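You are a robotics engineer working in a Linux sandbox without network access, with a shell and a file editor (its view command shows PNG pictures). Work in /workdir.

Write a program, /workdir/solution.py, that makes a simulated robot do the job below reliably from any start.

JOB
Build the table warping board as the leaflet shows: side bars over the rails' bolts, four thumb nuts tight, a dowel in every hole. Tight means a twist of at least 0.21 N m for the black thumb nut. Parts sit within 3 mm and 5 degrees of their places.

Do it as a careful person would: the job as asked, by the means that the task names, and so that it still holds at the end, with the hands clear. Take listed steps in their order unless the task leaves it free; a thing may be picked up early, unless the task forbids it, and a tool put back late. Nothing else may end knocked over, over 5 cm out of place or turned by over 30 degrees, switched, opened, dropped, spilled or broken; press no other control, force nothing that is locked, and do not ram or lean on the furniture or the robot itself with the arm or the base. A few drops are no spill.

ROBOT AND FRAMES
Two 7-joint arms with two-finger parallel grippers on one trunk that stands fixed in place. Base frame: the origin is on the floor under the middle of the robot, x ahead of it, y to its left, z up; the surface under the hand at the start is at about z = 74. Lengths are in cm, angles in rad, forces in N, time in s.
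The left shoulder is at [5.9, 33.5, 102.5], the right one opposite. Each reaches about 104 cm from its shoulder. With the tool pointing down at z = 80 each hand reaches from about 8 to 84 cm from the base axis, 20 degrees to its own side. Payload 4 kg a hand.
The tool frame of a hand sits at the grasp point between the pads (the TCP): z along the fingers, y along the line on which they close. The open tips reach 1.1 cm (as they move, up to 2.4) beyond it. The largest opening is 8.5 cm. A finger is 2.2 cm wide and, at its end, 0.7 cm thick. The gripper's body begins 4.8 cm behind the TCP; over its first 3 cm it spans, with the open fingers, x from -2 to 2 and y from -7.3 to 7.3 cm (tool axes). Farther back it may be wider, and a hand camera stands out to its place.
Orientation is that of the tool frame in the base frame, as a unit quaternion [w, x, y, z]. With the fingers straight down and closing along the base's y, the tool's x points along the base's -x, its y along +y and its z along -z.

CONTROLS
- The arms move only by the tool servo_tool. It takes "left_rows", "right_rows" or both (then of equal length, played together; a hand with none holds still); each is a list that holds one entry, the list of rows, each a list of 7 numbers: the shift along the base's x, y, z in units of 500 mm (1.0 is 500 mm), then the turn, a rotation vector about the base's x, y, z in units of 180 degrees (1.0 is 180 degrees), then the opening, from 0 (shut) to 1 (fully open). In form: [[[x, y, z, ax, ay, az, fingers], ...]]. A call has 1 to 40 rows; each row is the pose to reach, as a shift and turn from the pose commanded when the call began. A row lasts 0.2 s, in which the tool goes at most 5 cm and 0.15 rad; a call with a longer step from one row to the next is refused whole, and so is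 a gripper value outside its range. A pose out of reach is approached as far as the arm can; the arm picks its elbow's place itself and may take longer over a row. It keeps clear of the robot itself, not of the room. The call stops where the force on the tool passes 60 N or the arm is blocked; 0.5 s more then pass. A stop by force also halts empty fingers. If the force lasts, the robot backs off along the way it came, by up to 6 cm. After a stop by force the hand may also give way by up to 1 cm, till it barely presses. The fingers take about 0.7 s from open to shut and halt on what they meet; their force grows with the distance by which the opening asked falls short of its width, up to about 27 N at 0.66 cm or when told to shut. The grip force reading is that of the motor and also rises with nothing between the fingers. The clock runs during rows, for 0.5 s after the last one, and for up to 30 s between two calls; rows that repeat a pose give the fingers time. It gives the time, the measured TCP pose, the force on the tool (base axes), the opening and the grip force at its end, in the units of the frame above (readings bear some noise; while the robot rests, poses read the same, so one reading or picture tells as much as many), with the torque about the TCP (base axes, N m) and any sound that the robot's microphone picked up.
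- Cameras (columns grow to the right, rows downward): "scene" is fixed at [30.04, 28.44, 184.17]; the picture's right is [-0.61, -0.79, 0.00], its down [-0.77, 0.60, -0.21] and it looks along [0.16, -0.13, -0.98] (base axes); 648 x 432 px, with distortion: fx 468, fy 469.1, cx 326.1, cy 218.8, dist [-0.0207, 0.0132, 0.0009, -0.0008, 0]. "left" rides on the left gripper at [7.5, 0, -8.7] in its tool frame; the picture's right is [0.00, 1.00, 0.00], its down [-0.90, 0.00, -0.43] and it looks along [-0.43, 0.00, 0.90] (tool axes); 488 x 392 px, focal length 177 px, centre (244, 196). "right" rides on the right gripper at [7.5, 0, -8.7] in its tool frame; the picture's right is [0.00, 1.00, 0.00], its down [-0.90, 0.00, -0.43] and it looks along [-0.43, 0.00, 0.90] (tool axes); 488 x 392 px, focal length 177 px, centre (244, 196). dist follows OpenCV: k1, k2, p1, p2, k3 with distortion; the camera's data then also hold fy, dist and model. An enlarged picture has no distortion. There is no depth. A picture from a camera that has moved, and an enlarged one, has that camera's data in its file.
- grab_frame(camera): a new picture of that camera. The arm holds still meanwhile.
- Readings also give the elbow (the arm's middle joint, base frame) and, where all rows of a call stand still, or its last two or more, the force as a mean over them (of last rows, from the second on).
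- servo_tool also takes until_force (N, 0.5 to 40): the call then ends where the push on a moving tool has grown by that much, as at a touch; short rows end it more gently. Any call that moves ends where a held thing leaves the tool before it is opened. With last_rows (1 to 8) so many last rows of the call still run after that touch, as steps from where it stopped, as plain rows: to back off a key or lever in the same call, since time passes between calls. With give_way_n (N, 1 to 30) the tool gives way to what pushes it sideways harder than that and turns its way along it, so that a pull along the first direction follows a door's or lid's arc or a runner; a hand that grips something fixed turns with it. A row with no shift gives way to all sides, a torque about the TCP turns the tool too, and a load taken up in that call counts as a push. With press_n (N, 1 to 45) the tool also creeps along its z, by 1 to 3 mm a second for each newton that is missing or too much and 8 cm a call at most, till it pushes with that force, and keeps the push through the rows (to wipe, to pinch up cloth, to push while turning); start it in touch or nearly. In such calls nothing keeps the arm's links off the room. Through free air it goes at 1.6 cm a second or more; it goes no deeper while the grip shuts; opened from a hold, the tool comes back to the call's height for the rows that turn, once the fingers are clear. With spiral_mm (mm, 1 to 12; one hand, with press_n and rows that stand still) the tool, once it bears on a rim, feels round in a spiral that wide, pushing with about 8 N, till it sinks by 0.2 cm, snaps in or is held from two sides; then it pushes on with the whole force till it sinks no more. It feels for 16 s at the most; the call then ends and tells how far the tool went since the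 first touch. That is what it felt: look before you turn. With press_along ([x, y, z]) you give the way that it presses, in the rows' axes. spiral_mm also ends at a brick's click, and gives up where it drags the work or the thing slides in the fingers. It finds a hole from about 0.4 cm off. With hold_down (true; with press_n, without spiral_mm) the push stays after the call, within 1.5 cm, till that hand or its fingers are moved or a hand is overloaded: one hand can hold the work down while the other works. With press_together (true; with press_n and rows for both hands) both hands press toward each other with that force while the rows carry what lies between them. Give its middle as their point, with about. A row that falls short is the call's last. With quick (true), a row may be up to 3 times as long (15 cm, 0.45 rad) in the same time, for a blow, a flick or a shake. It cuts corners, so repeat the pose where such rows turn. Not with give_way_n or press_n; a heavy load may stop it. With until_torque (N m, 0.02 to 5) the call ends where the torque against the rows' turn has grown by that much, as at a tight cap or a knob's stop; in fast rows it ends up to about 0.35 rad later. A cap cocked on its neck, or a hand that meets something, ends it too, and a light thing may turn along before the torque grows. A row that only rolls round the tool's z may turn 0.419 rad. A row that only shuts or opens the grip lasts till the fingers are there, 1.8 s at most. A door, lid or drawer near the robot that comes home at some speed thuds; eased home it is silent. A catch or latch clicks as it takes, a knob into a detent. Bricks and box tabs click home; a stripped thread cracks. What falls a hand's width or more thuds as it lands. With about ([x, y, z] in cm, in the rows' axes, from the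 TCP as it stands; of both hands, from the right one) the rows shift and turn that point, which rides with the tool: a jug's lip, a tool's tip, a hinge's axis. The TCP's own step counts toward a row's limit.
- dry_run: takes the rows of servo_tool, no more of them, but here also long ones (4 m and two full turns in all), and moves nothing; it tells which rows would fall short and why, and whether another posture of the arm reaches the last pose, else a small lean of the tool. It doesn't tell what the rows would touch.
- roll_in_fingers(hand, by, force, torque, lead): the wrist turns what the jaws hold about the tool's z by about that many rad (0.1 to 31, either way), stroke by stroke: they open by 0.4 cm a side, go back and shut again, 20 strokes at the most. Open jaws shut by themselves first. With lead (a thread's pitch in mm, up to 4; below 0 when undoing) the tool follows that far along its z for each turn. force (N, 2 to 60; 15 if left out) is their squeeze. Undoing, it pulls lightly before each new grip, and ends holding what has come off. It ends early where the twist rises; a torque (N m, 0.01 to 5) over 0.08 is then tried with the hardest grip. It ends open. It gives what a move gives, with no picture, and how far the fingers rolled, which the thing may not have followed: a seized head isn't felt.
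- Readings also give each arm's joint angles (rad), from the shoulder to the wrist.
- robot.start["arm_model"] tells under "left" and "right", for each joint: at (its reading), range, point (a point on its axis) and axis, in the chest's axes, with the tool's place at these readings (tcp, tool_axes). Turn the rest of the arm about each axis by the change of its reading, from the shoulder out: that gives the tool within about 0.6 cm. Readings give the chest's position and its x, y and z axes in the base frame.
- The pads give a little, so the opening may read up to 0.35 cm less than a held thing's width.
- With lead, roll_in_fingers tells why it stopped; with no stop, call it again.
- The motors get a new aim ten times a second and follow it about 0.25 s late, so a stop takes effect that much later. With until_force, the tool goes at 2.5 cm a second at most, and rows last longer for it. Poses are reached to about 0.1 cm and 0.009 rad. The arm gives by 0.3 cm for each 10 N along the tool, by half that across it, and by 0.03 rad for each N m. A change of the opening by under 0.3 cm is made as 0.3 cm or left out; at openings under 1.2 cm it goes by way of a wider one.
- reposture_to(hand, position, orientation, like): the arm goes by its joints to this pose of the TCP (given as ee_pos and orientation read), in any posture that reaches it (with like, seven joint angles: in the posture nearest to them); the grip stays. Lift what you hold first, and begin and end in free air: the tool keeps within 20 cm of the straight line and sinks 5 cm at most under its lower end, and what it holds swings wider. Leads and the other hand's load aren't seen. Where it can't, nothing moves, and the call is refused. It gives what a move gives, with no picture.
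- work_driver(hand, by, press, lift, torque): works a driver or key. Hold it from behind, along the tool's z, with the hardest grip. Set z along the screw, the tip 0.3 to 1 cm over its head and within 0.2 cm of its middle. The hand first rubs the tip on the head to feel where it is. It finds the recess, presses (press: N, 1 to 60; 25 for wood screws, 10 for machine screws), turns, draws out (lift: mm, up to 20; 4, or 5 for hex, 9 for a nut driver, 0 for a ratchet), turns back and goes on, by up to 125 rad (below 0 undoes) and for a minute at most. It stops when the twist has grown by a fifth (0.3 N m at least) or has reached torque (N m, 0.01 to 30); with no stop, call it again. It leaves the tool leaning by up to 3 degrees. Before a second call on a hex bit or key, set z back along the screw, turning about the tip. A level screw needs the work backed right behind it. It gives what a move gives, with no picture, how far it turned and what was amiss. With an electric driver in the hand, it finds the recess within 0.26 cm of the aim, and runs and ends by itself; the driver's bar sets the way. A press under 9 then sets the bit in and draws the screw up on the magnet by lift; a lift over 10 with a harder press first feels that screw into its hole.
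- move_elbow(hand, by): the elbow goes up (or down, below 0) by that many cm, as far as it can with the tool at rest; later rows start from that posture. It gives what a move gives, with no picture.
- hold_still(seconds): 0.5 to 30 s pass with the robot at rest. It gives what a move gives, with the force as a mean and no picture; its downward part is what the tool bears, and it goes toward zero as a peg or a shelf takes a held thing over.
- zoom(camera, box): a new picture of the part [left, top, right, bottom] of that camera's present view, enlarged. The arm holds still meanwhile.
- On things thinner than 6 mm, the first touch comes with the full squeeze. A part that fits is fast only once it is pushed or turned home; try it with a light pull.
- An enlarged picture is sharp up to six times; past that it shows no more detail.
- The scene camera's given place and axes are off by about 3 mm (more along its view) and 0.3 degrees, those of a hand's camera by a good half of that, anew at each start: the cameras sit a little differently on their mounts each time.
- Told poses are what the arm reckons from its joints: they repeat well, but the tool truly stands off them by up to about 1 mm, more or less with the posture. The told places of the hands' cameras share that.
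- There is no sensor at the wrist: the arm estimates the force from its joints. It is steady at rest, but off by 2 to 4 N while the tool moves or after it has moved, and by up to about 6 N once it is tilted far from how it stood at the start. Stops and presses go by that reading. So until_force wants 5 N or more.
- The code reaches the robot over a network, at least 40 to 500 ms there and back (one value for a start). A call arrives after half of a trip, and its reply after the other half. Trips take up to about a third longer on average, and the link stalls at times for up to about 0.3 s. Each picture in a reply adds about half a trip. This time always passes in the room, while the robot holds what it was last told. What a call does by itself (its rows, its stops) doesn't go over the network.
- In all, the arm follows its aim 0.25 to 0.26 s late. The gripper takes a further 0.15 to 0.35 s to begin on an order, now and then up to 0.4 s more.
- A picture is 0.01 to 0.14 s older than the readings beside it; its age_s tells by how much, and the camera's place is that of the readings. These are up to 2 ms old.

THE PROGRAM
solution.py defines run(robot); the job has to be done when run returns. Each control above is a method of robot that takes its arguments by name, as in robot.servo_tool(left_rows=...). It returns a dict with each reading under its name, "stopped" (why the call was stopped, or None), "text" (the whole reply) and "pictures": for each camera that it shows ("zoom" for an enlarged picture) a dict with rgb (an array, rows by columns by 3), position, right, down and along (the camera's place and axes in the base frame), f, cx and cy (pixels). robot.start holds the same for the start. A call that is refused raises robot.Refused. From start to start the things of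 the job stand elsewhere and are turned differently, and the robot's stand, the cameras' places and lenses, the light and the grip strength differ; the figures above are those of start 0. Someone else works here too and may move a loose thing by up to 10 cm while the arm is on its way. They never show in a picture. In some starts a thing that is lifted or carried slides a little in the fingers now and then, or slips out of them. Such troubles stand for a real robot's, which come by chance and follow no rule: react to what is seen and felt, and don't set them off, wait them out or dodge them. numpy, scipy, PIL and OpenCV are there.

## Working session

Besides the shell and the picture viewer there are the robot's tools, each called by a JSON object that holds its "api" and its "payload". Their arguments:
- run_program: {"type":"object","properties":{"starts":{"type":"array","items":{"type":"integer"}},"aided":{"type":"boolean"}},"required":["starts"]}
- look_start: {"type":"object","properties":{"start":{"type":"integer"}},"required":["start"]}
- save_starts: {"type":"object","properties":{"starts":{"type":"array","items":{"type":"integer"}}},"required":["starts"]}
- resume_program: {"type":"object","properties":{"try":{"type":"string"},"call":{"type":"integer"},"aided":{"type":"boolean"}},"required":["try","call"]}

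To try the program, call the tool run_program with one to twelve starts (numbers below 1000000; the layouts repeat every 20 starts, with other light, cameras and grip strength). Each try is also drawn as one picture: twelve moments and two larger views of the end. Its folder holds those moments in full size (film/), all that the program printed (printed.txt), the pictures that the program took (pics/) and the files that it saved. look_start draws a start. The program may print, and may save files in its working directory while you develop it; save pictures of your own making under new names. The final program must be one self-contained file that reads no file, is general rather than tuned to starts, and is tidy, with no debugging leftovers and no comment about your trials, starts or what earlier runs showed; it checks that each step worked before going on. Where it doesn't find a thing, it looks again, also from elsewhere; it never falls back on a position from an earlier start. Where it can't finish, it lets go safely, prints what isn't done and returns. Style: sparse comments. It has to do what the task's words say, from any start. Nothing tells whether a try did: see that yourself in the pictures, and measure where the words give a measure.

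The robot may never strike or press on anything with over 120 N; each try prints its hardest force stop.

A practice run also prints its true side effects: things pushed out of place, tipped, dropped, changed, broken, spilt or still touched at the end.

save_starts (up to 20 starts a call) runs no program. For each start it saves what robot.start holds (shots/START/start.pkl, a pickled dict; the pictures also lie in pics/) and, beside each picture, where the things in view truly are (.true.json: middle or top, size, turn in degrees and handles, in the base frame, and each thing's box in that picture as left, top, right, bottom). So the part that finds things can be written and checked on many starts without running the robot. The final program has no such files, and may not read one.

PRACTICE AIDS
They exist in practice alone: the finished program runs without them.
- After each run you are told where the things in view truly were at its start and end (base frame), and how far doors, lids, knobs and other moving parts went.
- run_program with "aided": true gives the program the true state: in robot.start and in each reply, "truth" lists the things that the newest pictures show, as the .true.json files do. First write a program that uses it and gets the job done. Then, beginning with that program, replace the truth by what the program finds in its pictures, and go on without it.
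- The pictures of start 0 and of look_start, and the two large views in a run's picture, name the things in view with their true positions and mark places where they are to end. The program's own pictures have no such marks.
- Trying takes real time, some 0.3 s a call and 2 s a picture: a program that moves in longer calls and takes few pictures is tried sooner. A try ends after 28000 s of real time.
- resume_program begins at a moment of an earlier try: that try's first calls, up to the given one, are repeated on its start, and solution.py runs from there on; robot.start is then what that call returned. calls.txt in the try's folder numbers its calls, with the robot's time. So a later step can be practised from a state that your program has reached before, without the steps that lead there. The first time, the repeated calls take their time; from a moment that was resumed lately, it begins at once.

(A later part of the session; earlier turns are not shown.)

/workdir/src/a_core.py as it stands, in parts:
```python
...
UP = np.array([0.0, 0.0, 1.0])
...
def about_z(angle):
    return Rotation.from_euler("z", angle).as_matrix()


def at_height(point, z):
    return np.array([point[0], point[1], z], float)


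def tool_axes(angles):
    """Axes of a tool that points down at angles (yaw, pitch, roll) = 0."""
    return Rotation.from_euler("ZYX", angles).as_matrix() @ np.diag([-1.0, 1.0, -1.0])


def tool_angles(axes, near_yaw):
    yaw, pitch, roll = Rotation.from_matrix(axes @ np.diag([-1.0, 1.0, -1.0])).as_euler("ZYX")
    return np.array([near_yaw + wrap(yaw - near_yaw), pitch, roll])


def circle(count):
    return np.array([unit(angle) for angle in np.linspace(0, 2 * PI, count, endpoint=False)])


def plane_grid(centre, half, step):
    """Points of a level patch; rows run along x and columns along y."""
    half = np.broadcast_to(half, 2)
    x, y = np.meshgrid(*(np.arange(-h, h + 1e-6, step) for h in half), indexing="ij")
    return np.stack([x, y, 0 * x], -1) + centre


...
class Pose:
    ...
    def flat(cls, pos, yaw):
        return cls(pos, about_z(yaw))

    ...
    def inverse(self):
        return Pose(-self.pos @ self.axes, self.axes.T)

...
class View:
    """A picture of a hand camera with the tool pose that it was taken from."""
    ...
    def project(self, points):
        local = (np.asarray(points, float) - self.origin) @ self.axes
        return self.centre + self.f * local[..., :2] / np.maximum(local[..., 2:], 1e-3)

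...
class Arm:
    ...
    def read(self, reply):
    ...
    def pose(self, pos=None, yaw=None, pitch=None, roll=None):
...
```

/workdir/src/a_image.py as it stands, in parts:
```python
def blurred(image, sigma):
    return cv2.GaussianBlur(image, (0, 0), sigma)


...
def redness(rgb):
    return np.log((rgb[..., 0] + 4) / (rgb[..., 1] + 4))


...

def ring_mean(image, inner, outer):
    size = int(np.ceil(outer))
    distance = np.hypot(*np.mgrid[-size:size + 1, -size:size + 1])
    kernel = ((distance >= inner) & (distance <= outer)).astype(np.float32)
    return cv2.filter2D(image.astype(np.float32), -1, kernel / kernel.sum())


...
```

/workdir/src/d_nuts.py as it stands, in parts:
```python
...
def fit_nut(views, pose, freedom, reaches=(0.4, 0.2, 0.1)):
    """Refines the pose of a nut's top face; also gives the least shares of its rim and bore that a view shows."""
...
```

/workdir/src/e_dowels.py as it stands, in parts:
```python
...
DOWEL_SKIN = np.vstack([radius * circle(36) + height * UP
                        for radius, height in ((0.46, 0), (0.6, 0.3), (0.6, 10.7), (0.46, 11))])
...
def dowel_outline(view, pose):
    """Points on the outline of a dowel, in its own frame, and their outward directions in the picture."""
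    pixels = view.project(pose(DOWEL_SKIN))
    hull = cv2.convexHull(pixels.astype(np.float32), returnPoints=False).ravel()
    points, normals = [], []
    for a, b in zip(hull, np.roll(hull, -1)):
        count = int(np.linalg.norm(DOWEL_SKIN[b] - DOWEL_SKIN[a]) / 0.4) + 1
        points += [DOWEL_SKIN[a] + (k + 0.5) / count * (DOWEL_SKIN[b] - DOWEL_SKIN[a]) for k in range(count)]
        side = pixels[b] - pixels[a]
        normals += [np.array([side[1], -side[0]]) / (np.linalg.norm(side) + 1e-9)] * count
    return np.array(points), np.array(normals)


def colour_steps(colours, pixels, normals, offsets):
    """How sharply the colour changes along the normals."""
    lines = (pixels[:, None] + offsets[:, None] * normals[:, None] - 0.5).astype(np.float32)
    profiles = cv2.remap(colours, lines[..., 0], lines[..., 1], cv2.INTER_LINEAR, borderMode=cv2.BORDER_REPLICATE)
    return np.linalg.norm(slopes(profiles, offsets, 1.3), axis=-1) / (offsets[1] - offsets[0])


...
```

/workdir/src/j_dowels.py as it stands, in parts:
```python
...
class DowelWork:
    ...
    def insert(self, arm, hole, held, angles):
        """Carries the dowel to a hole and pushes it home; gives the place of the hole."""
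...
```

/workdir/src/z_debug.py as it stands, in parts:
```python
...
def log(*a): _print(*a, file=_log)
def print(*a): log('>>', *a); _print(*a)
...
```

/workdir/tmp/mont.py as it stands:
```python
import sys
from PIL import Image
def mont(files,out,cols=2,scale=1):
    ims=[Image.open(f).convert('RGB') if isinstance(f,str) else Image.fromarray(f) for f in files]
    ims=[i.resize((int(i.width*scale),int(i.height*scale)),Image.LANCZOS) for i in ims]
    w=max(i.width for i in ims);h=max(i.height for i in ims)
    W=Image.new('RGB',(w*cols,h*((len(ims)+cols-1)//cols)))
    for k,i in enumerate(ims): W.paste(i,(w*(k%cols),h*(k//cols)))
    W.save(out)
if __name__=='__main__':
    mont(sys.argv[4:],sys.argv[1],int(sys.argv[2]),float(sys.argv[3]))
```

```bash
cd /workdir && cat src/i_nuts.py src/j_dowels.py; cat tmp/util.py; cat lg build.sh
```

```text
NUT_WIDTH, NUT_LEAD, NUT_TORQUE = 2.68, 0.1, 0.33
NUT_IN_PLACE = np.array([0.4, 0.4, 0.05, 0.003, 0.003, 0.001])


class NutWork:
    """Sets the thumb nuts on the bolts and runs them tight."""

    def __init__(self, bench):
        self.bench, self.beams = bench, bench.beams
        self.brought = set()

    def fit_all(self):
        bench = self.bench
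        attempt(lambda: calibrate(bench.right, bench.locate("right"), CLEAR_HEIGHT), bench.let_go, 3)
        attempt(bench.find_rack, bench.let_go, 2)
        for bolt in BOLTS:
            attempt(lambda: self.fit(bolt), bench.let_go, 8)

    def fit(self, bolt):
        self.bench.follow_frame()
        if bolt not in self.brought:
            self.bring(bolt)
            self.brought.add(bolt)
        self.tighten(bolt)
        for _ in range(3):
            if len(self.brought) > 1 or self.square(bolt):
                break

    def bolt_point(self, bolt, bar_pose=None):
        """Where a bolt passes the upper face of its bar."""
        rail, bar = bolt
        on_rail = self.beams[rail](bolt_place("head", bar))
        end = np.array([12 * np.sign(self.beams[bar].inverse()(on_rail)[0]), 0, THICK])
        return (bar_pose or self.beams[bar])(end) + np.clip(on_rail - self.beams[bar](end), -0.1, 0.1) / 2

    def examine(self, arm, point):
        """The pose of the upper face of the nut near a point, from two pictures; None if there is no nut."""
        easy = arm.easy_yaw(point)
        arm.go(arm.viewpoint(point, 15.5, easy, 5.5), CLEAR_HEIGHT, opening=FULL_OPENING)
        views = [arm.look(point, 4.5)]
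        spots = spot_nuts(views[0], point[2])[0]
        spots = spots[apart(spots, point) < 2.5]
        start = Pose.flat(spots[0] if len(spots) else point, 0)
        nut, rim, bore = fit_nut(views, start, np.array([0.4, 0.4, 0.4, 0.02, 0.02, 0.001]))
        log("nut 1", nut.pos, round(rim, 2), round(bore, 2))
        if rim < 0.4:
            return None
        tall = np.vstack([self.bench.rack, self.bench.standing])
        shifts = [views[0].origin - arm.pos - way for way in 7.5 * circle(8)]
        shifts = [at_height(nut.pos - shift, arm.aim[2]) for shift in shifts]
        shifts = [place for place in shifts if arm.reach_margin(place, arm.aim[3:]) > 0] or [arm.aim[:3]]

        def worth(place):
            eye = place + views[0].origin - arm.pos
            sight = np.linspace(nut.pos, (nut.pos + eye) / 2, 6)
            return min(apart(sight[:, None], tall).min(initial=3), 3) + 0.5 * min(apart(eye, views[0].origin), 8)

        arm.move(max(shifts, key=worth))
        views.append(arm.look(nut.pos, 3.0))
        nut, rim, bore = fit_nut(views, nut, np.array([0.4, 0.4, 0.5, 0.15, 0.15, 0.001]))
        log("nut 2", nut.pos, round(nut.tilt, 3), round(rim, 2), round(bore, 2))
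        return nut if rim > 0.4 and bore > 0.3 and nut.pos[2] > TABLE + 1 else None

    def next_nut(self):
        """A loose nut, with a picture of the ground around it."""
        bench = self.bench
        places = bench.lookouts(bench.rack.mean(0) - [8, 0, 0])
        bolts = np.array([self.bolt_point(bolt) for bolt in BOLTS])
        rejected = np.zeros((0, 3))
        while True:
            bench.nuts = bench.nuts[apart(bench.nuts[:, None], np.vstack([bolts, rejected])).min(1) > 1.5]
            if len(bench.nuts):
                point = bench.nuts[np.argmin(apart(bench.nuts[:, None], bolts).min(1))]
                arm = bench.nearest_arm(at_height(point, CLEAR_HEIGHT))
                nut = self.examine(arm, point)
                if nut is not None:
                    bench.nuts = bench.nuts[apart(bench.nuts, nut.pos) > 2.5]
                    return nut, arm.look(nut.pos, 6.0)
                rejected = np.vstack([rejected, point])
            elif (arm := next(places, None)) is not None:
                bench.spot_nuts(arm)
            else:
                raise Trouble("a thumb nut is nowhere to be seen")

    def plan(self, nut, view, bolt):
        """The arm, opening and grasp for a nut, and the pose in which that hand sets it level on the bolt."""
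        grid = plane_grid(at_height(nut.pos, TABLE + BOARD), 5.0, 0.5)
        green, red = table_colour(view)
        rgb = view.sample(grid, blurred(view.rgb, 2.0))
        raised = ~((greenness(rgb) > 0.55 * green) & (redness(rgb) < min(red + 0.17, 0.06)))
        raised &= apart(grid, nut.pos) > NUT_RADIUS + 0.5
        fixed = self.bench.obstacles()
        around = np.vstack([fixed, cylinders(self.bench.nuts + 0.2 * UP, NUT_RADIUS + 0.2),
                            cylinders(at_height(self.bench.rack.T, 0 * self.bench.rack[:, 2] + TABLE + 2.6).T, 2.9),
                            cylinders(grid[raised] - 0.25 * UP, 0.1)])
        if nut.tilt < 0.1:
            nut = Pose.flat(nut.pos, 0)
        seat = self.bolt_point(bolt) + 2.0 * UP
        skins = {opening: hand_skin(opening) for opening in (4.2, 3.4)}
        options = []
        for arm, pitch in itertools.product(self.bench.arms, (0, 0.15, -0.15, 0.3, -0.3, 0.45, 0.6)):
            def at_bolt(yaw):
                pose = facing(seat, 1.4, (yaw, pitch, 0), 0)
                return min(arm.reach_margin(pose[:3] + lift * UP, pose[3:]) for lift in (0, 11)) > 0.5 and \
                    clearance(skins[4.2], seat - UP, pose[3:], fixed) > 0.8
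            last_yaw = next(filter(at_bolt, arm.easy_yaw(seat) + np.array([0, 0.5, -0.5, 1, -1, 1.5, -1.5, 2, -2])), None)
            if last_yaw is None:
                continue
            for turn, depth, opening in itertools.product(np.linspace(-2.3, 2.3, 19), (1.1, 0.7), skins):
                yaw = arm.easy_yaw(nut.pos) + turn
                axes = nut.axes @ tool_axes((yaw - nut.yaw, pitch, 0))
                angles = tool_angles(axes, yaw)
                tips = nut(-(depth - 0.9 * abs(np.sin(pitch))) * UP)
                grasp = np.r_[tips - tip_depth(NUT_WIDTH) * axes[:, 2], angles]
                if min(arm.reach_margin(at_height(grasp, z), angles) for z in (grasp[2], CLEAR_HEIGHT)) > 0.5:
                    gap = clearance(skins[opening], tips, angles, around)
                    worth = 4 * min(gap, 0.5) + depth - 1.5 * abs(pitch) + 0.2 * opening - 0.03 * abs(turn)
                    options.append((worth, gap, arm, opening, grasp, (last_yaw, pitch, 0)))
        if not options:
            raise Trouble("a thumb nut lies out of reach")
        best = max(options, key=lambda option: option[0])
        log("plan", best[2].side, round(best[1], 2), best[3], best[4][:3], np.degrees(best[4][3:]), np.degrees(best[5]))
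        return (nut, *best[2:])

    def bring(self, bolt):
        bench = self.bench
        nut, arm, opening, grasp, last_angles = self.plan(*self.next_nut(), bolt)
        bench.nuts = np.vstack([bench.nuts, nut.pos])
        arm.go(grasp + [0, 0, 3, 0, 0, 0], CLEAR_HEIGHT, opening=opening, speed=12)
        found, rim, _ = fit_nut([arm.look(nut.pos, 3.0)], nut, NUT_IN_PLACE)
        log("nut 3", found.pos - nut.pos, rim)
        if rim < 0.3:
            raise Trouble("the thumb nut has moved")
        grasp[:2] += (found.pos - nut.pos)[:2]
        arm.go(grasp + [0, 0, 1.6, 0, 0, 0], speed=6)
        if arm.lower(grasp[2], force=8) > 0.3:
            raise Trouble("something is in the way at the thumb nut")
        arm.grip(0)
        arm.check_hold(NUT_WIDTH, "thumb nut")
        bench.nuts = bench.nuts[:-1]
        held = Pose(arm.hand.inverse()(found.pos) * [1, 0, 1], tool_axes((0, last_angles[1], 0)).T)
        self.put_on(arm, bolt, held, last_angles)

    def put_on(self, arm, bolt, held, angles):
        """Lowers the nut in the fingers over the tip of a bolt."""
        def above(point, gap):
            top = point + (BOLT_TOP - THICK + gap + NUT_HEIGHT) * UP
            return np.r_[top - tool_axes(angles) @ held.pos, angles]

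        point = self.bolt_point(bolt)
        arm.go(above(point, 3.0), CLEAR_HEIGHT, speed=12)
        for count in range(3):
            arm.check_hold(NUT_WIDTH, "thumb nut")
            view = arm.look([point, arm.hand(held.pos)], 5.0)
            nut, rim, bore = fit_nut([view], arm.hand * held, np.array([0.3, 0.05, 0.08, 0.01, 0.02, 0.001]))
            log("in hand", (arm.hand * held).inverse()(nut.pos), round(nut.tilt, 3), round(rim, 2), round(bore, 2))
            held = arm.hand.inverse() * nut
            point = self.bolt_point(bolt, self.bench.refit(view, bolt[1]))
            arm.settle(above(point, 0.3), [held.pos], speed=6)
            sunk = above(point, -0.25)[2]
            log("nut down", arm.lower(sunk - 0.6, speed=1.0) - 0.85)
            if arm.pos[2] > sunk and count:
                arm.move(press_n=8, spiral_mm=3, press_along=[0, 0, -1], rest=2)
                log("spiral", arm.pos[2] - sunk - 0.25)
            if arm.pos[2] < sunk:
                break
            arm.go(above(point, 3.0), speed=6)
        else:
            raise Trouble("the thumb nut does not go over its bolt")
        arm.grip(4.0)
        arm.move(arm.aim[:3] + 3 * UP, speed=8)

    def over_nut(self, bolt):
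        """Takes a hand down around the nut on a bolt; gives the arm and that pose."""
        point = self.bolt_point(bolt) + 1.8 * UP
        arm = self.bench.nearest_arm(point + 1.4 * UP)
        nut = self.examine(arm, point)
        if nut is None or apart(nut.pos, point) > 0.6 or abs(nut.pos[2] - point[2]) > 0.7:
            self.brought.discard(bolt)
            raise Trouble("the thumb nut is not on its bolt")
        log("on bolt", nut.pos - self.bolt_point(bolt))
        pose = arm.pose(nut.pos + (tip_depth(NUT_WIDTH) - 1.0) * UP, arm.easy_yaw(point) + 1.2)
        arm.go(pose + [0, 0, 1.8, 0, 0, 0], CLEAR_HEIGHT, opening=4.2, speed=12)
        if arm.lower(pose[2], force=8) > 0.3:
            raise Trouble("something is in the way at a bolt")
        return arm, pose

    def run_down(self, arm, pose):
        """Turns the nut until it has twice stood the full twist."""
        total, stops = 0.0, 0
        while stops < 2:
            if total > 80:
                raise Trouble("a thumb nut does not come tight")
            arm.go(pose - [0, 0, min(total, 45) * NUT_LEAD / (2 * PI), 0, 0, 0], opening=4.2)
            reply = self.bench.robot.roll_in_fingers(hand=arm.side, by=5.1, force=15, torque=NUT_TORQUE,
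                                                     lead=10 * NUT_LEAD)
            arm.read(reply)
            arm.adopt()
            arm.opening = arm.width
            rolled, stop = abs(reply.get("fingers rolled", 0)), reply["stopped"] or ""
            if stop and "twist" not in stop:
                raise Trouble(f"a thumb nut could not be turned ({stop})")
            total += rolled
            stops = (stops + 1 if rolled < 1.0 else 1) if stop else 0
            log("rolled", round(rolled, 2), round(total, 1), stops, arm.pos - pose[:3])
        arm.move(arm.aim[:3] + 3 * UP, opening=4.2, speed=8)

    def tighten(self, bolt):
        arm, pose = self.over_nut(bolt)
        self.run_down(arm, pose)
        nut = self.examine(arm, self.bolt_point(bolt) + NUT_HEIGHT * UP)
        log("tight", nut and nut.pos - self.bolt_point(bolt))

    def square(self, bolt):
        """The first tight nut sets the frame's angles: if they are off, it is eased, moved and tightened again."""
        self.bench.follow_frame()
        head = self.beams["head"]
        shear = head.inverse()(self.beams["foot"].pos)[0]
        if abs(shear) < 0.14:
            return True
        arm, pose = self.over_nut(bolt)
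        arm.move(yaw=pose[3] - 1.2)
        arm.grip(0)
        arm.move(pose[:3] + 0.02 * UP, pose[3])
        pose[:3] += shear * head.axes[:, 0]
        arm.move(pose[:3], speed=1, rest=2)
        arm.grip(4.2)
        self.run_down(arm, pose)
        return False


DOWEL_GAP = 2.8
GRASP_BELOW_TOP = 1.5
CARRY_HEIGHT = RACK_TOP + DOWEL_LENGTH + 0.8
HOLES = [(name, k) for name in ("head", "foot", "left", "right") for k in range(len(SHAPES[name].holes))]


def standing_dowel(top):
    return Pose.flat(top - DOWEL_LENGTH * UP, 0)


class DowelWork:
    """Takes the dowels from the rack to the holes."""

    def __init__(self, bench):
        self.bench, self.beams = bench, bench.beams
        self.filled = []
        self.skin = hand_skin(DOWEL_GAP)

    def fill_all(self):
        bench = self.bench
        bench.follow_frame()
        for hole in HOLES:
            attempt(lambda: self.fill(hole), self.recover, 6)

    def recover(self):
        self.bench.let_go()
        self.bench.follow_frame()
        self.bench.find_rack()

    def hole_point(self, hole):
        return self.beams[hole[0]](SHAPES[hole[0]].holes[hole[1]])

    def grasp(self, arm, top, pitch, others):
        """A pose for the hand on a standing dowel that is in reach and clear of the others, or None."""
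        for turn in (0, 0.4, -0.4, 0.8, -0.8, 1.2, -1.2, 1.6, -1.6):
            pose = facing(top - GRASP_BELOW_TOP * UP, 0.9, (arm.easy_yaw(top) + turn, pitch, 0), 0)
            tips = pose[:3] + tip_depth(DOWEL_GAP) * tool_axes(pose[3:])[:, 2]
            if (min(arm.reach_margin(at_height(pose, z), pose[3:]) for z in (pose[2], CARRY_HEIGHT)) > 0.5
                    and clearance(self.skin, tips, pose[3:], others[apart(others, top) > 1.5]) > 0.4):
                return pose
        return None

    def plan(self, point):
        """The arm, the dowel, and the poses for taking it and for setting it in, as upright as can be."""
        bench = self.bench
        others = cylinders(np.vstack([bench.rack, bench.standing]), DOWEL_RADIUS)
        for pitch, arm in itertools.product((0, 0.15, -0.15, 0.3, -0.3, 0.45, 0.6), bench.arms[::-1]):
            end = self.grasp(arm, point + (DOWEL_LENGTH - HOLE_DEPTH) * UP, pitch, others)
            if end is not None:
                for top in bench.rack[np.argsort(bench.rack[:, 1])]:
                    start = self.grasp(arm, top, pitch, others)
                    if start is not None:
                        return arm, top, start, end
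        raise Trouble("no dowel can be brought to a hole")

    def fill(self, hole):
        bench = self.bench
        arm, top, start, end = self.plan(self.hole_point(hole))
        log("DOWEL", hole, arm.side, top, np.degrees(start[3:5]), np.degrees(end[3]))
        held = self.pick(arm, top, start)
        point = self.insert(arm, hole, held, end[3:])
        top = point + (DOWEL_LENGTH - HOLE_DEPTH) * UP
        view = arm.look([point, top], 2.0)
        dowel = fit_dowel([view], standing_dowel(top), np.array([0.15, 0.15, 0.05, 0.02, 0.02, 0.001]))
        sides, _, upper = outline_match(view, tint(blurred(view.rgb, 0.8)), dowel, 2)
        log("stands", dowel(DOWEL_LENGTH * UP) - top, round(dowel.tilt, 3), round(sides, 2), round(upper, 2))
        if sides < 0.4:
            raise Trouble("the dowel does not stand in its hole")
        self.filled.append(hole)
        bench.standing = np.vstack([bench.standing, top])

    def pick(self, arm, top, grasp):
        """Draws a dowel out of the rack; gives its pose in the hand."""
        bench = self.bench
        arm.go(grasp + [0, 0, 5.5, 0, 0, 0], CLEAR_HEIGHT, opening=DOWEL_GAP)
        view = arm.look(top, 2.5)
        found, share = fit_circle(view, -paleness(blurred(view.rgb, 1.0)), top - 0.2 * UP, DOWEL_RADIUS, 0.7)
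        dowel = fit_dowel([view], standing_dowel(at_height(found, top[2])), np.array([0.2, 0.2, 0.03, 0.02, 0.02, 0.001]))
        sides, _, upper = outline_match(view, tint(blurred(view.rgb, 0.8)), dowel, 2)
        log("in rack", found - top, share, dowel(DOWEL_LENGTH * UP) - top, round(dowel.tilt, 3), round(sides, 2), round(upper, 2))
        if sides < 0.4 or upper < 0.4:
            raise Trouble("the dowel has moved")
        shift = (dowel((DOWEL_LENGTH - GRASP_BELOW_TOP) * UP) - top) * [1, 1, 0]
        grasp[:3] += shift
        arm.go(grasp + [0, 0, 3.6, 0, 0, 0], speed=8)
        if arm.lower(grasp[2], speed=2.5, force=8) > 0.4:
            raise Trouble("something is in the way at a dowel")
        arm.grip(0)
        arm.check_hold(2 * DOWEL_RADIUS, "dowel")
        bench.rack = bench.rack[apart(bench.rack, top) > 1.5]
        held = arm.hand.inverse() * Pose.flat(top + shift - DOWEL_LENGTH * UP, arm.angles[0])
        arm.go(arm.pose(arm.aim[:3] + 2.5 * UP), speed=4)
        return Pose(held.pos * [1, 0, 1], held.axes)

    def insert(self, arm, hole, held, angles):
        """Carries the dowel to a hole and pushes it home; gives the place of the hole."""
        def above(point, gap, back=0.0):
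            hand = Pose.flat(point + gap * UP + back * unit(angles[0]), angles[0]) * held.inverse()
            return np.r_[hand.pos, tool_angles(hand.axes, angles[0])]

        point = self.hole_point(hole)
        arm.go(above(point, 2.5, 1.0), CARRY_HEIGHT, speed=14)
        for count in range(4):
            arm.check_hold(2 * DOWEL_RADIUS, "dowel")
            dowel = arm.hand * held
            view = arm.look([point, dowel.pos, dowel(DOWEL_LENGTH * UP)], 2.0)
            found = fit_dowel([view], dowel, np.array([0.15, 0.05, 0.08, 0.005, 0.03, 0.001]))
            log("in hand", dowel.inverse()(found.pos), dowel.inverse()(found(DOWEL_LENGTH * UP)), outline_match(view, tint(blurred(view.rgb, 0.8)), found, 2))
            held = arm.hand.inverse() * found
            seen, share = fit_circle(view, np.log(np.maximum(wood_light(blurred(view.rgb, 1.0)), 0) + 6), point,
                                     HOLE_RADIUS, 0.8)
            log("hole", seen - point, share)
            if share < 0.4:
                raise Trouble("the hole is not where it was")
            point = seen
            arm.settle(above(point, 0.3), [held.pos], 0.05, speed=8)
            home = above(point, -HOLE_DEPTH)[2]
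            log("dowel down", arm.lower(home - 0.8, speed=2.0) - 0.8)
            if arm.pos[2] > home + 1.2 and count:
                arm.move(press_n=8, spiral_mm=3, press_along=[0, 0, -1], rest=2)
                log("spiral", arm.pos[2] - home)
            if arm.pos[2] < home + 1.2:
                log("pushed", arm.lower(home - 0.8, speed=1.5, force=12) - 0.8)
                break
            arm.go(above(point, 2.5, 1.0), arm.pos[2] + 2, speed=8)
        else:
            raise Trouble("the dowel does not go into its hole")
        arm.grip(DOWEL_GAP)
        arm.move(arm.aim[:3] + 5.5 * UP, speed=10)
        return point
import pickle,glob,sys,numpy as np,cv2
sys.path.insert(0,'/workdir/tmp')
from mont import mont
import importlib.util,types
S=types.ModuleType('S')
exec(''.join(open(f).read() for f in sorted(glob.glob('/workdir/src/[a-y]_*.py'))),S.__dict__)
S.log=print
np.set_printoptions(suppress=True,precision=3,linewidth=180)
def rdir(n): return glob.glob(f'/workdir/runs/{n:03d}_*')[0]
def load(f):
    v=S.View.__new__(S.View); v.__dict__.update(pickle.load(open(f,'rb'))); v.rgb=v.rgb.astype(np.float32); return v
def views(n,ids=None):
    fs=sorted(glob.glob(rdir(n)+'/v[0-9]*.pkl'))
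    return [load(f) for i,f in enumerate(fs) if ids is None or i in ids]
def u8(x): return np.clip(np.nan_to_num(x),0,255).astype(np.uint8)
if __name__=='__main__':
    n=int(sys.argv[1]); ids=[int(a) for a in sys.argv[3:]]
    ims=[]
    for i in ids:
        im=u8(load(glob.glob(rdir(n)+f'/v{i:03d}*.pkl')[0]).rgb); cv2.putText(im,str(i),(5,15),0,0.5,(255,255,0)); ims.append(im)
    mont(ims,'/workdir/tmp/m.png',int(sys.argv[2]))
#!/bin/bash
# ./lg RUN [pattern]  : log without arm readings
f=$(ls -d /workdir/runs/$1*| head -1)/log.txt
grep -v '^  ' $f | cut -c1-${W:-200}
#!/bin/bash
# ./build.sh            final program;  ./build.sh debug [extra.py]
cd /workdir
cat src/[a-y]_*.py > solution.py
if [ -n "$1" ]; then cat src/z_debug.py >> solution.py; fi
if [ -n "$2" ]; then cat $2 >> solution.py; fi
python3 -c "import ast;ast.parse(open('solution.py').read())"
```

```bash
cd /workdir && ls runs | tail -12; for s in 0 5 7 19; do echo == $s; W=150 ./lg 024_start$s | grep -E "in hand|nut down|spiral|refit|settled|on bolt|TROUBLE|plan|tight" | grep -v "^in hand.*\] \[" | head -70; done
```

```text
019_start5
020_start5
021_start5
022_start5
023_start0
023_start19
023_start5
023_start7
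024_start0
024_start19
024_start5
024_start7
== 0
settled 1 0.046
settled 3 0.074
settled 1 0.028
settled 2 0.065
spiral -0.04700410047288983
plan left 0.64 4.2 [37.74 -6.17 76.7 ] [99.05 17.19  0.  ] [147.51  17.19   0.  ]
in hand [-0.02  0.03 -0.06] 0.011 0.21 0.12
refit [ 0.   -0.11 -0.  ] 1
settled 1 0.014
nut down -0.3934303057446925
TROUBLE the thumb nut is not on its bolt
plan left 2.13 4.2 [ 40.69 -15.14  77.31] [125.55   0.     0.  ] [147.47   0.     0.  ]
in hand [ 0.04  0.   -0.06] 0.01 0.73 1.0
refit [ 0.15 -0.12 -0.  ] 23
settled 0 0.019
nut down -0.6508359056235008
on bolt [ 0.09 -0.1   1.95]
tight [0.11 0.05 1.28]
plan right 0.32 4.2 [ 45.16 -22.44  77.33] [180.96   8.59   0.  ] [228.41   8.59   0.  ]
in hand [-0.01 -0.05 -0.04] 0.022 0.52 1.0
refit [ 0.    0.12 -0.01] 56
settled 0 0.04
nut down -0.5583178737190962
on bolt [0.01 0.11 1.74]
tight [0.01 0.03 1.32]
plan left -0.56 4.2 [ 61.1  -28.21  76.8 ] [131.8   25.78   0.  ] [177.88  25.78   0.  ]
TROUBLE something is in the way at the thumb nut
plan left -0.55 4.2 [ 61.09 -28.22  76.83] [131.78  25.78   0.  ] [177.89  25.78   0.  ]
TROUBLE something is in the way at the thumb nut
plan left -0.59 4.2 [ 61.11 -28.26  76.77] [131.78  25.78   0.  ] [177.87  25.78   0.  ]
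TROUBLE something is in the way at the thumb nut
plan left -0.57 4.2 [ 61.09 -28.25  76.84] [131.77  25.78   0.  ] [177.89  25.78   0.  ]
TROUBLE something is in the way at the thumb nut
plan left -0.57 4.2 [ 61.11 -28.22  76.82] [131.8   25.78   0.  ] [177.94  25.78   0.  ]
TROUBLE something is in the way at the thumb nut
plan left -0.56 4.2 [ 61.1  -28.22  76.72] [131.79  25.78   0.  ] [177.91  25.78   0.  ]
TROUBLE something is in the way at the thumb nut
plan left -0.56 4.2 [ 61.09 -28.22  76.86] [131.78  25.78   0.  ] [177.93  25.78   0.  ]
TROUBLE something is in the way at the thumb nut
plan left -0.54 4.2 [ 61.07 -28.22  76.75] [131.77  25.78  -0.  ] [177.88  25.78   0.  ]
TROUBLE something is in the way at the thumb nut
== 5
settled 2 0.06
settled 2 0.064
settled 2 0.062
settled 0 0.023
settled 2 0.034
settled 2 0.012
plan left 0.6 4.2 [32.44 -1.28 76.74] [129.79  19.54  16.29] [148.56   0.     0.  ]
in hand [-0.13 -0.05  0.04] 0.002 0.58 1.0
refit [ 0.06 -0.04 -0.  ] 8
settled 2 0.027
nut down -0.5710507282134983
on bolt [ 0.03 -0.07  2.05]
tight [-0.02 -0.03  1.26]
on bolt [ 0.09 -0.12  1.22]
plan left 1.12 4.2 [31.94 -9.99 77.38] [120.84   0.     0.  ] [130.61   0.     0.  ]
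in hand [ 0.04 -0.06 -0.06] 0.021 0.71 1.0
refit [ 0.05 -0.02 -0.07] 51
settled 0 0.031
nut down -0.5621794245881006
on bolt [-0.03 -0.03  1.87]
tight [-0.16  0.07  1.22]
plan left 0.55 4.2 [ 25.58 -23.24  76.82] [35.64 -4.5   6.51] [184.02   0.     0.  ]
in hand [ 0.12 -0.04 -0.15] 0.031 0.79 1.0
refit [0.01 0.1  0.  ] 20
settled 0 0.039
nut down -0.30707466024542496
TROUBLE the thumb nut is not on its bolt
plan left -0.36 4.2 [ 41.7  -23.33  76.6 ] [92.87  0.    0.  ] [183.98   0.     0.  ]
in hand [ 0.08 -0.04 -0.04] 0.034 0.71 1.0
refit [0.11 0.14 0.  ] 20
settled 0 0.031
nut down -0.2609740011457745
on bolt [0.05 0.13 1.87]
tight [0.01 0.15 1.15]
plan left 0.59 4.2 [59.7  42.56 76.73] [160.25   0.     0.  ] [192.06   0.     0.  ]
in hand [ 0.03 -0.06 -0.07] 0.015 0.73 1.0
refit [ 0.09  0.15 -0.03] 20
settled 0 0.029
nut down -0.5770120452909765
on bolt [0.12 0.12 1.91]
tight [0.17 0.28 1.27]
settled 1 0.037
settled 1 0.016
settled 0 0.039
settled 3 0.037
settled 0 0.022
settled 1 0.037
settled 3 0.065
settled 1 0.038
settled 0 0.026
settled 1 0.043
settled 2 0.029
settled 0 0.045
== 7
settled 3 0.033
settled 2 0.065
settled 3 0.033
TROUBLE the side bar is not in the fingers
TROUBLE the side bar is nowhere to be seen
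TROUBLE the side bar is nowhere to be seen
TROUBLE the side bar is nowhere to be seen
== 19
settled 0 0.048
settled 3 0.049
settled 2 0.059
settled 1 0.029
settled 1 0.058
TROUBLE the side bar is not in the fingers
settled 1 0.028
settled 1 0.044
plan left 3.52 4.2 [29.06 -3.85 77.39] [121.85   0.     0.  ] [149.67   0.     0.  ]
in hand [ 0.1   0.03 -0.09] 0.024 0.69 1.0
refit [-0.06 -0.05  0.  ] 20
settled 1 0.037
nut down -0.18761920425460799
in hand [-0.03  0.01  0.02] 0.003 0.69 1.0
refit [-0.06  0.03  0.  ] 18
settled 0 0.018
nut down -0.5404002635971267
on bolt [-0.05  0.02  2.03]
tight [-0.09  0.03  1.31]
plan right 0.78 4.2 [ 33.94 -14.16  77.58] [199.94   8.59   0.  ] [237.52   8.59   0.  ]
in hand [ 0.01 -0.01 -0.03] 0.024 0.54 1.0
refit [-0.07  0.03  0.11] 55
settled 1 0.025
nut down -0.42548042206859404
on bolt [-0.03  0.09  2.19]
tight [-0.02  0.09  1.44]
plan left 3.89 4.2 [ 28.07 -21.37  77.39] [112.04   0.     0.  ] [184.02   0.     0.  ]
in hand [ 0.32  0.03 -0.02] 0.013 0.77 1.0
refit [ 0.06  0.06 -0.02] 26
settled 1 0.04
nut down -0.41600608239095604
TROUBLE the thumb nut is not on its bolt
plan left 0.84 4.2 [ 36.05 -24.93  76.74] [102.69   0.     0.  ] [184.04   0.     0.  ]
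in hand [ 0.11  0.02 -0.15] 0.041 0.65 1.0
refit [ 0.03  0.04 -0.02] 26
settled 0 0.033
nut down -0.2541286843240499
TROUBLE the thumb nut is not on its bolt
plan left 0.8 4.2 [57.02 40.35 76.82] [231.52   0.     0.  ] [184.02   0.     0.  ]
in hand [ 0.02  0.01 -0.1 ] 0.045 0.69 1.0
refit [ 0.05  0.07 -0.01] 25
settled 0 0.037
nut down -0.07888101947621917
in hand [ 0.04 -0.   -0.04] 0.047 0.73 1.0
refit [0.04 0.05 0.  ] 27
settled 2 0.042
nut down -0.2204580471257941
spiral -0.6804580471257822
on bolt [-0.02 -0.12  2.  ]
tight [-0.05 -0.14  1.3 ]
plan left 5.0 4.2 [49.99 38.1  79.39] [185.91   0.     0.  ] [188.13   0.     0.  ]
in hand [ 0.05  0.01 -0.06] 0.018 0.79 0.96
refit [ 0.06  0.12 -0.03] 19
settled 1 0.03
nut down -0.2771147355438245
TROUBLE the thumb nut is not on its bolt
TROUBLE a thumb nut is nowhere to be seen
TROUBLE a thumb nut is nowhere to be seen
TROUBLE a thumb nut is nowhere to be seen
TROUBLE the left hand did not get where it should (out of reach)
TROUBLE the left hand did not get where it should (out of reach)
TROUBLE the left arm cannot get out of the way
TROUBLE the left hand did not get where it should (out of reach)
```

```bash
cd /workdir && cat > tmp/util.py <<'EOF'
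import pickle,glob,sys,numpy as np,cv2
sys.path.insert(0,'/workdir/tmp')
from mont import mont
import importlib.util,types
S=types.ModuleType('S')
exec(''.join(open(f).read() for f in sorted(glob.glob('/workdir/src/[a-y]_*.py'))),S.__dict__)
S.log=print
np.set_printoptions(suppress=True,precision=3,linewidth=180)
def rdir(n):
    n=str(n); r,_,s=n.partition('.')
    return sorted(glob.glob(f'/workdir/runs/{int(r):03d}_'+(f'start{s}' if s else '*')))[0]
def load(f):
    v=S.View.__new__(S.View); v.__dict__.update(pickle.load(open(f,'rb'))); v.rgb=v.rgb.astype(np.float32); return v
def view(n,i): return load(glob.glob(rdir(n)+f'/v{i:03d}*.pkl')[0])
def views(n,ids=None):
    fs=sorted(glob.glob(rdir(n)+'/v[0-9]*.pkl'))
    return [load(f) for i,f in enumerate(fs) if ids is None or i in ids]
def u8(x): return np.clip(np.nan_to_num(x),0,255).astype(np.uint8)
if __name__=='__main__':
    n=sys.argv[1]; ids=[int(a) for a in sys.argv[3:]]
    ims=[]
    for i in ids:
        im=u8(view(n,i).rgb); cv2.putText(im,str(i),(5,15),0,0.5,(255,255,0)); ims.append(im)
    mont(ims,'/workdir/tmp/m.png',int(sys.argv[2]))
EOF
cat tmp/mont.py; for s in 0 5 19; do echo == $s; grep -B1 "^in hand" runs/024_start$s/log.txt | grep view | head -9 | tr '\n' ' '; done
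```

```text
import sys
from PIL import Image
def mont(files,out,cols=2,scale=1):
    ims=[Image.open(f).convert('RGB') if isinstance(f,str) else Image.fromarray(f) for f in files]
    ims=[i.resize((int(i.width*scale),int(i.height*scale)),Image.LANCZOS) for i in ims]
    w=max(i.width for i in ims);h=max(i.height for i in ims)
    W=Image.new('RGB',(w*cols,h*((len(ims)+cols-1)//cols)))
    for k,i in enumerate(ims): W.paste(i,(w*(k%cols),h*(k//cols)))
    W.save(out)
if __name__=='__main__':
    mont(sys.argv[4:],sys.argv[1],int(sys.argv[2]),float(sys.argv[3]))
== 0
  view 53   view 60   view 71 == 5
  view 58   view 72   view 82   view 89   view 134   view 141   view 144   view 147   view 150 == 19
  view 68   view 69   view 80   view 90   view 97   view 141   view 142   view 174 
```

```bash
cd /workdir && python3 - <<'EOF'
import sys; sys.path.insert(0,'tmp')
from util import *
ims=[]
for r,i in (('24.0',53),('24.5',82),('24.19',90),('24.19',97),('24.19',141),('24.5',58)):
    im=u8(view(r,i).rgb); cv2.putText(im,f'{r} {i}',(5,15),0,0.5,(255,255,0)); ims.append(im)
mont(ims,'tmp/m.png',3)
print(ims[0].shape)
EOF
```

```text
(392, 488, 3)
```

View /workdir/tmp/m.png

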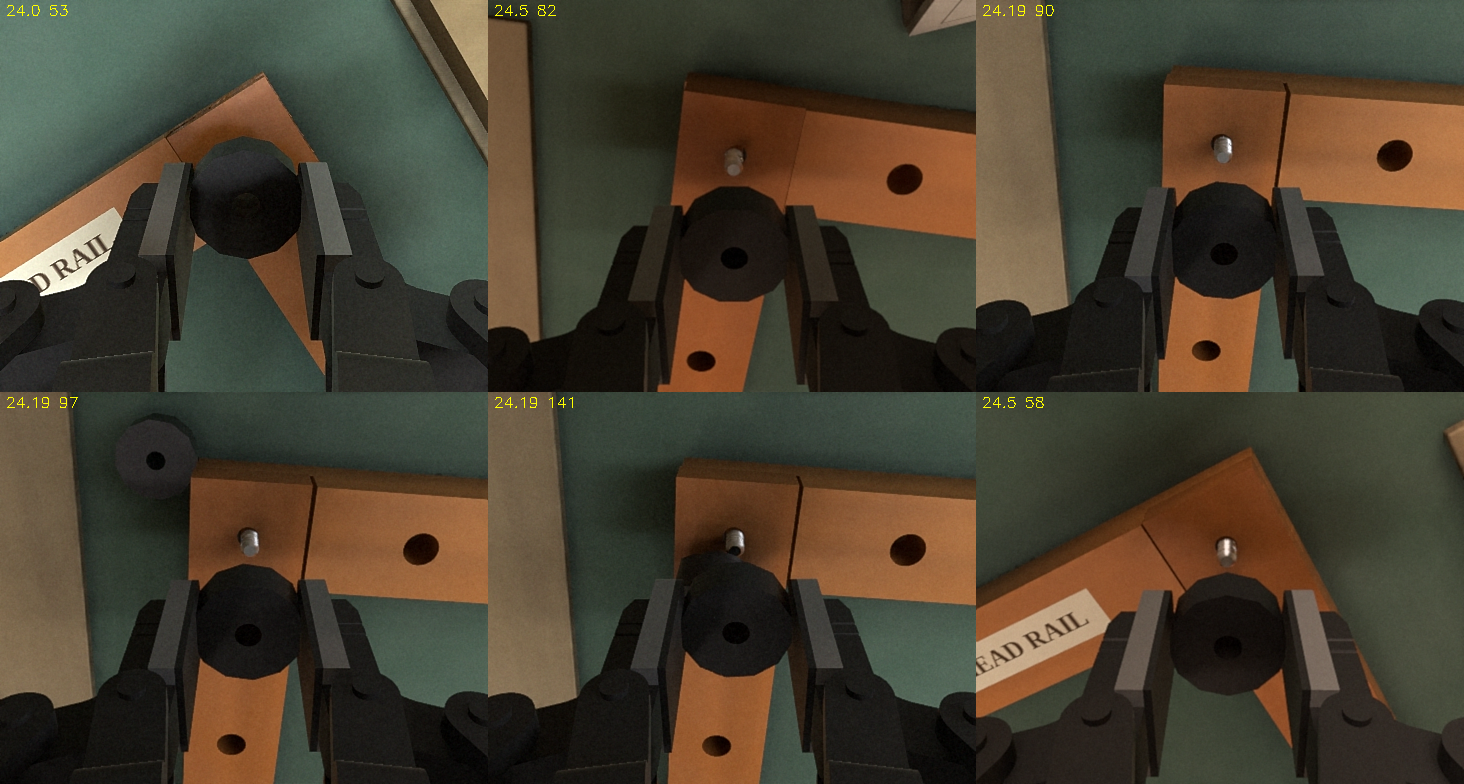

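```bash
cd /workdir && ls shots | head -30 | tr '\n' ' '; python3 - <<'EOF'
import json,glob
f=sorted(glob.glob('shots/0/pics/*true.json'))[0]
d=json.load(open(f))
print(type(d))
for t in (d if isinstance(d,list) else d.get('things',d))[:9]: print(t)
EOF
ls tmp/t*.py; grep -n STATE runs/024_start19/log.txt | head
```

```text
0 1 10 11 12 13 14 15 16 17 18 19 2 3 4 5 6 7 8 9 <class 'dict'>
{'name': 'head rail', 'centre': [59.4, 15.5, 75.7], 'size': [36.0, 4.0, 3.4], 'yaw': -90.0, 'tilt': 0, 'foot_top_z': [74.0, 77.4], 'box': [124, 190, 284, 211]}
{'name': 'foot rail', 'centre': [48.0, 40.4, 76.3], 'size': [36.0, 4.0, 3.4], 'yaw': -3.0, 'tilt': 0, 'foot_top_z': [74.6, 78.0], 'box': [297, 33, 364, 226]}
{'name': 'side bar', 'centre': [48.4, 47.4, 75.8], 'size': [4.0, 28.0, 2.4], 'yaw': -93.0, 'tilt': 0, 'foot_top_z': [74.6, 77.0], 'box': [331, 65, 404, 216]}
{'name': 'side bar', 'centre': [48.7, 54.4, 75.8], 'size': [4.0, 28.0, 2.4], 'yaw': -93.0, 'tilt': 0, 'foot_top_z': [74.6, 77.0], 'box': [360, 67, 446, 217]}
{'name': 'birch dowel', 'centre': [49.5, -10.8, 80.3], 'size': [1.2, 1.2, 11.0], 'yaw': -90.0, 'tilt': 0, 'foot_top_z': [74.8, 85.8], 'box': [8, 156, 71, 177]}
{'name': 'birch dowel', 'centre': [49.5, -15.3, 80.3], 'size': [1.2, 1.2, 11.0], 'yaw': -90.0, 'tilt': 0, 'foot_top_z': [74.8, 85.8], 'box': [0, 156, 48, 174]}
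{'name': 'birch dowel', 'centre': [49.5, -19.8, 80.3], 'size': [1.2, 1.2, 11.0], 'yaw': -90.0, 'tilt': 0, 'foot_top_z': [74.8, 85.8], 'box': [0, 156, 26, 165]}
{'name': 'birch dowel', 'centre': [49.5, -24.3, 80.3], 'size': [1.2, 1.2, 11.0], 'yaw': -90.0, 'tilt': 0, 'foot_top_z': [74.8, 85.8]}
{'name': 'birch dowel', 'centre': [54.0, -10.8, 80.3], 'size': [1.2, 1.2, 11.0], 'yaw': -90.0, 'tilt': 0, 'foot_top_z': [74.8, 85.8], 'box': [24, 177, 80, 203]}
tmp/t1.py
tmp/t2.py
tmp/t3.py
tmp/t4.py
tmp/t5.py
tmp/t6.py
tmp/t7.py
tmp/t8.py
241:STATE 181
268:STATE 204
355:STATE 261
430:STATE 311
469:STATE 338
509:STATE 365
661:STATE 473
738:STATE 528
839:STATE 601
934:STATE 673
```

```bash
cd /workdir && python3 - <<'EOF'
import sys; sys.path.insert(0,'tmp')
from util import *
ims=[]
for r,i,c in (('24.5',82,(247,160)),('24.19',90,(246,148)),('24.19',97,(249,150)),('24.5',58,(250,160))):
    v=view(r,i); print(v.f)
    im=u8(v.rgb)[c[1]-35:c[1]+35,c[0]-35:c[0]+35]; ims.append(cv2.resize(im,None,fx=5,fy=5,interpolation=cv2.INTER_CUBIC))
    red=S.redness(S.blurred(v.rgb,0.8))[c[1]-35:c[1]+35,c[0]-35:c[0]+35]
    ims.append(cv2.resize(u8(np.dstack([red*255]*3)),None,fx=5,fy=5,interpolation=cv2.INTER_CUBIC))
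mont(ims,'tmp/m.png',4)
EOF
```

```text
508.2
506.1
507.1
529.6
```

View /workdir/tmp/m.png

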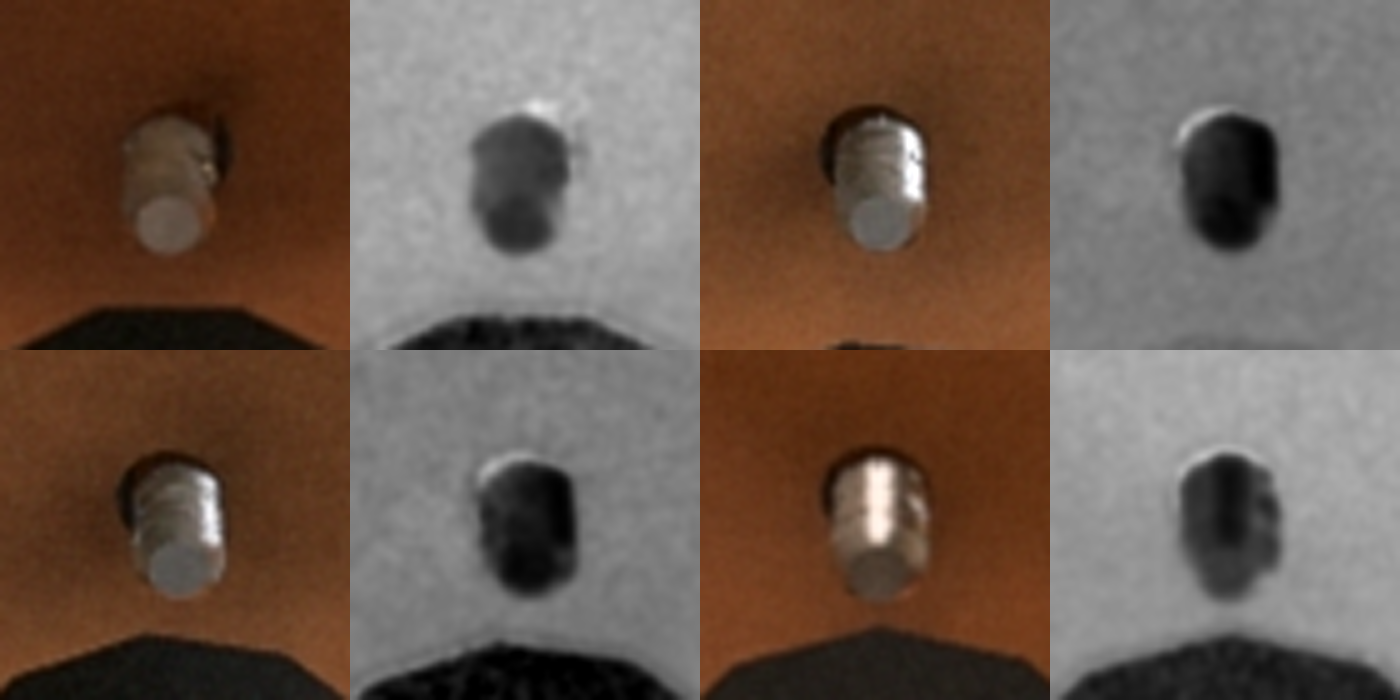

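```bash
cd /workdir && cat >> src/d_nuts.py <<'EOF'


def fit_bolt(view, point):
    """Where a bolt near this point comes out of its bar, and how clearly it shows (up to 1)."""
    skin = np.vstack([radius * circle(24) + height * UP for radius, height in ((0.3, 0), (0.3, 0.7), (0.215, 1.0))])
    points, normals = outline(view, point + skin, 0.08)
    red = redness(blurred(view.rgb, view.f / 600))
    gap = 0.05 * view.f / np.linalg.norm(view.origin - point) * normals
    for half, step in ((0.7, 0.07), (0.09, 0.015)):
        shifts = plane_grid(np.zeros(3), half, step).reshape(-1, 1, 3)
        pixels = view.project(points + shifts)
        rise = np.tanh((pick_pixels(red, pixels + gap) - pick_pixels(red, pixels - gap)) / 0.2).mean(1)
        point, points = (at + shifts[rise.argmax(), 0] for at in (point, points))
    return point, rise.max()
EOF
python3 - <<'EOF'
import re
p='/workdir/src/a_image.py'
s=open(p).read()
s=s.replace('''def ring_mean(image''','''def pick_pixels(image, pixels):
    pixels = (pixels - 0.5).astype(np.float32)
    return cv2.remap(image, pixels[..., 0], pixels[..., 1], cv2.INTER_LINEAR, borderMode=cv2.BORDER_REPLICATE)


def outline(view, skin, pitch):
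    """Points on the outline of a convex body and their outward directions in the picture."""
    pixels = view.project(skin)
    hull = cv2.convexHull(pixels.astype(np.float32), returnPoints=False).ravel()
    points, normals = [], []
    for a, b in zip(hull, np.roll(hull, -1)):
        count = int(np.linalg.norm(skin[b] - skin[a]) / pitch) + 1
        points += [skin[a] + (k + 0.5) / count * (skin[b] - skin[a]) for k in range(count)]
        side = pixels[b] - pixels[a]
        normals += [np.array([side[1], -side[0]]) / (np.linalg.norm(side) + 1e-9)] * count
    return np.array(points), np.array(normals)


def ring_mean(image''',1)
open(p,'w').write(s)
p='/workdir/src/e_dowels.py'
s=open(p).read()
a=s.index('    pixels = view.project(pose(DOWEL_SKIN))'); b=s.index('def colour_steps')
s=s[:a]+'''    points, normals = outline(view, pose(DOWEL_SKIN), 0.4)
    return pose.inverse()(points), normals


'''+s[b:]
a=s.index('    lines = (pixels[:, None]'); b=s.index('    return np.linalg.norm(slopes')
s=s[:a]+'''    profiles = pick_pixels(colours, pixels[:, None] + offsets[:, None] * normals[:, None])
'''+s[b:]
open(p,'w').write(s)
EOF
cat > tmp/boltcheck.py <<'EOF'
import sys,re; sys.path.insert(0,'tmp')
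from util import *
S.log=lambda *a:None
ims=[]
for r in sys.argv[1:]:
    L=open(rdir(r)+'/log.txt').read().split('\n')
    for n,l in enumerate(L):
        if l.startswith('in hand') and l.count('[')==1:
            v=view(r,int(L[n-1].split()[1]))
            k=next(j for j in range(n,len(L)) if L[j].startswith('settled'))
            m=re.findall(r'\[([^\]]*)\]',L[k-1]); hp=np.array(m[1].split(),float); ang=np.radians(np.array(m[2].split(),float))
            down=[float(x.split()[-1]) for x in L[k:k+8] if x.startswith('nut down')][0]
            hand=S.Pose(v.tcp,v.tool); a0=S.tool_angles(v.tool,0)
            guess=S.Pose.flat(hand([0,0,1.26]),0)
            nut,rim,bore=S.fit_nut([v],guess,np.array([0.3,0.3,0.1,0.02,0.02,0.001]))
            loc=hand.inverse()(nut.pos)
            nh=S.Pose(hp,S.tool_axes(ang))(loc)
            b,c=S.fit_bolt(v,S.at_height(nh,76.4))
            off=(nh-b)@S.about_z(ang[0]); 
            print(r,L[n-1].split()[1],'loc',loc,round(rim,2),round(bore,2),'nut-bolt (hand yaw axes)',off,'%.2f'%np.hypot(*off[:2]),'c %.2f'%c,'down %.2f'%down)
EOF
python3 tmp/boltcheck.py 24.0 24.5 24.19
```

```text
24.0 53 loc [-0.457  0.096  1.113] 0.08 0.04 nut-bolt (hand yaw axes) [-0.78   0.288  3.123] 0.83 c 0.24 down -0.39
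24.0 60 loc [-0.039  0.008  1.291] 0.71 1.0 nut-bolt (hand yaw axes) [0.033 0.003 2.909] 0.03 c 0.89 down -0.65
24.0 71 loc [ 0.146 -0.053  1.343] 0.54 0.96 nut-bolt (hand yaw axes) [ 0.093 -0.044  2.853] 0.10 c 0.66 down -0.56
24.5 58 loc [ 0.041 -0.045  1.344] 0.56 1.0 nut-bolt (hand yaw axes) [-0.117  0.028  2.886] 0.12 c 0.86 down -0.57
24.5 72 loc [-0.091 -0.064  1.323] 0.65 1.0 nut-bolt (hand yaw axes) [ 0.042 -0.036  2.778] 0.05 c 0.89 down -0.56
24.5 82 loc [-0.    -0.046  1.487] 0.67 1.0 nut-bolt (hand yaw axes) [-0.056 -0.011  2.943] 0.06 c 0.86 down -0.31
24.5 89 loc [-0.203 -0.04   1.361] 0.71 1.0 nut-bolt (hand yaw axes) [0.087 0.034 2.748] 0.09 c 0.88 down -0.26
24.5 134 loc [-0.087 -0.056  1.359] 0.77 1.0 nut-bolt (hand yaw axes) [0.    0.    2.831] 0.00 c 0.83 down -0.58
24.19 68 loc [-0.144  0.028  1.405] 0.67 1.0 nut-bolt (hand yaw axes) [-0.028  0.047  2.825] 0.06 c 0.87 down -0.19
24.19 69 loc [-0.084  0.041  1.343] 0.67 1.0 nut-bolt (hand yaw axes) [-0.     0.     2.887] 0.00 c 0.88 down -0.54
24.19 80 loc [ 0.192 -0.016  1.377] 0.52 1.0 nut-bolt (hand yaw axes) [-0.021  0.034  3.057] 0.04 c 0.57 down -0.43
24.19 90 loc [-0.315  0.034  1.294] 0.69 1.0 nut-bolt (hand yaw axes) [0.016 0.014 2.917] 0.02 c 0.88 down -0.42
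24.19 97 loc [-0.046  0.018  1.413] 0.65 1.0 nut-bolt (hand yaw axes) [-0.003 -0.04   2.907] 0.04 c 0.86 down -0.25
24.19 141 loc [-0.02   0.013  1.426] 0.71 1.0 nut-bolt (hand yaw axes) [ 0.039 -0.018  2.754] 0.04 c 0.67 down -0.08
24.19 142 loc [-0.002  0.014  1.404] 0.67 1.0 nut-bolt (hand yaw axes) [-0.03   0.002  2.846] 0.03 c 0.87 down -0.22
24.19 174 loc [0.143 0.01  1.517] 0.75 0.96 nut-bolt (hand yaw axes) [-0.153  0.022  3.083] 0.16 c 0.88 down -0.28
```

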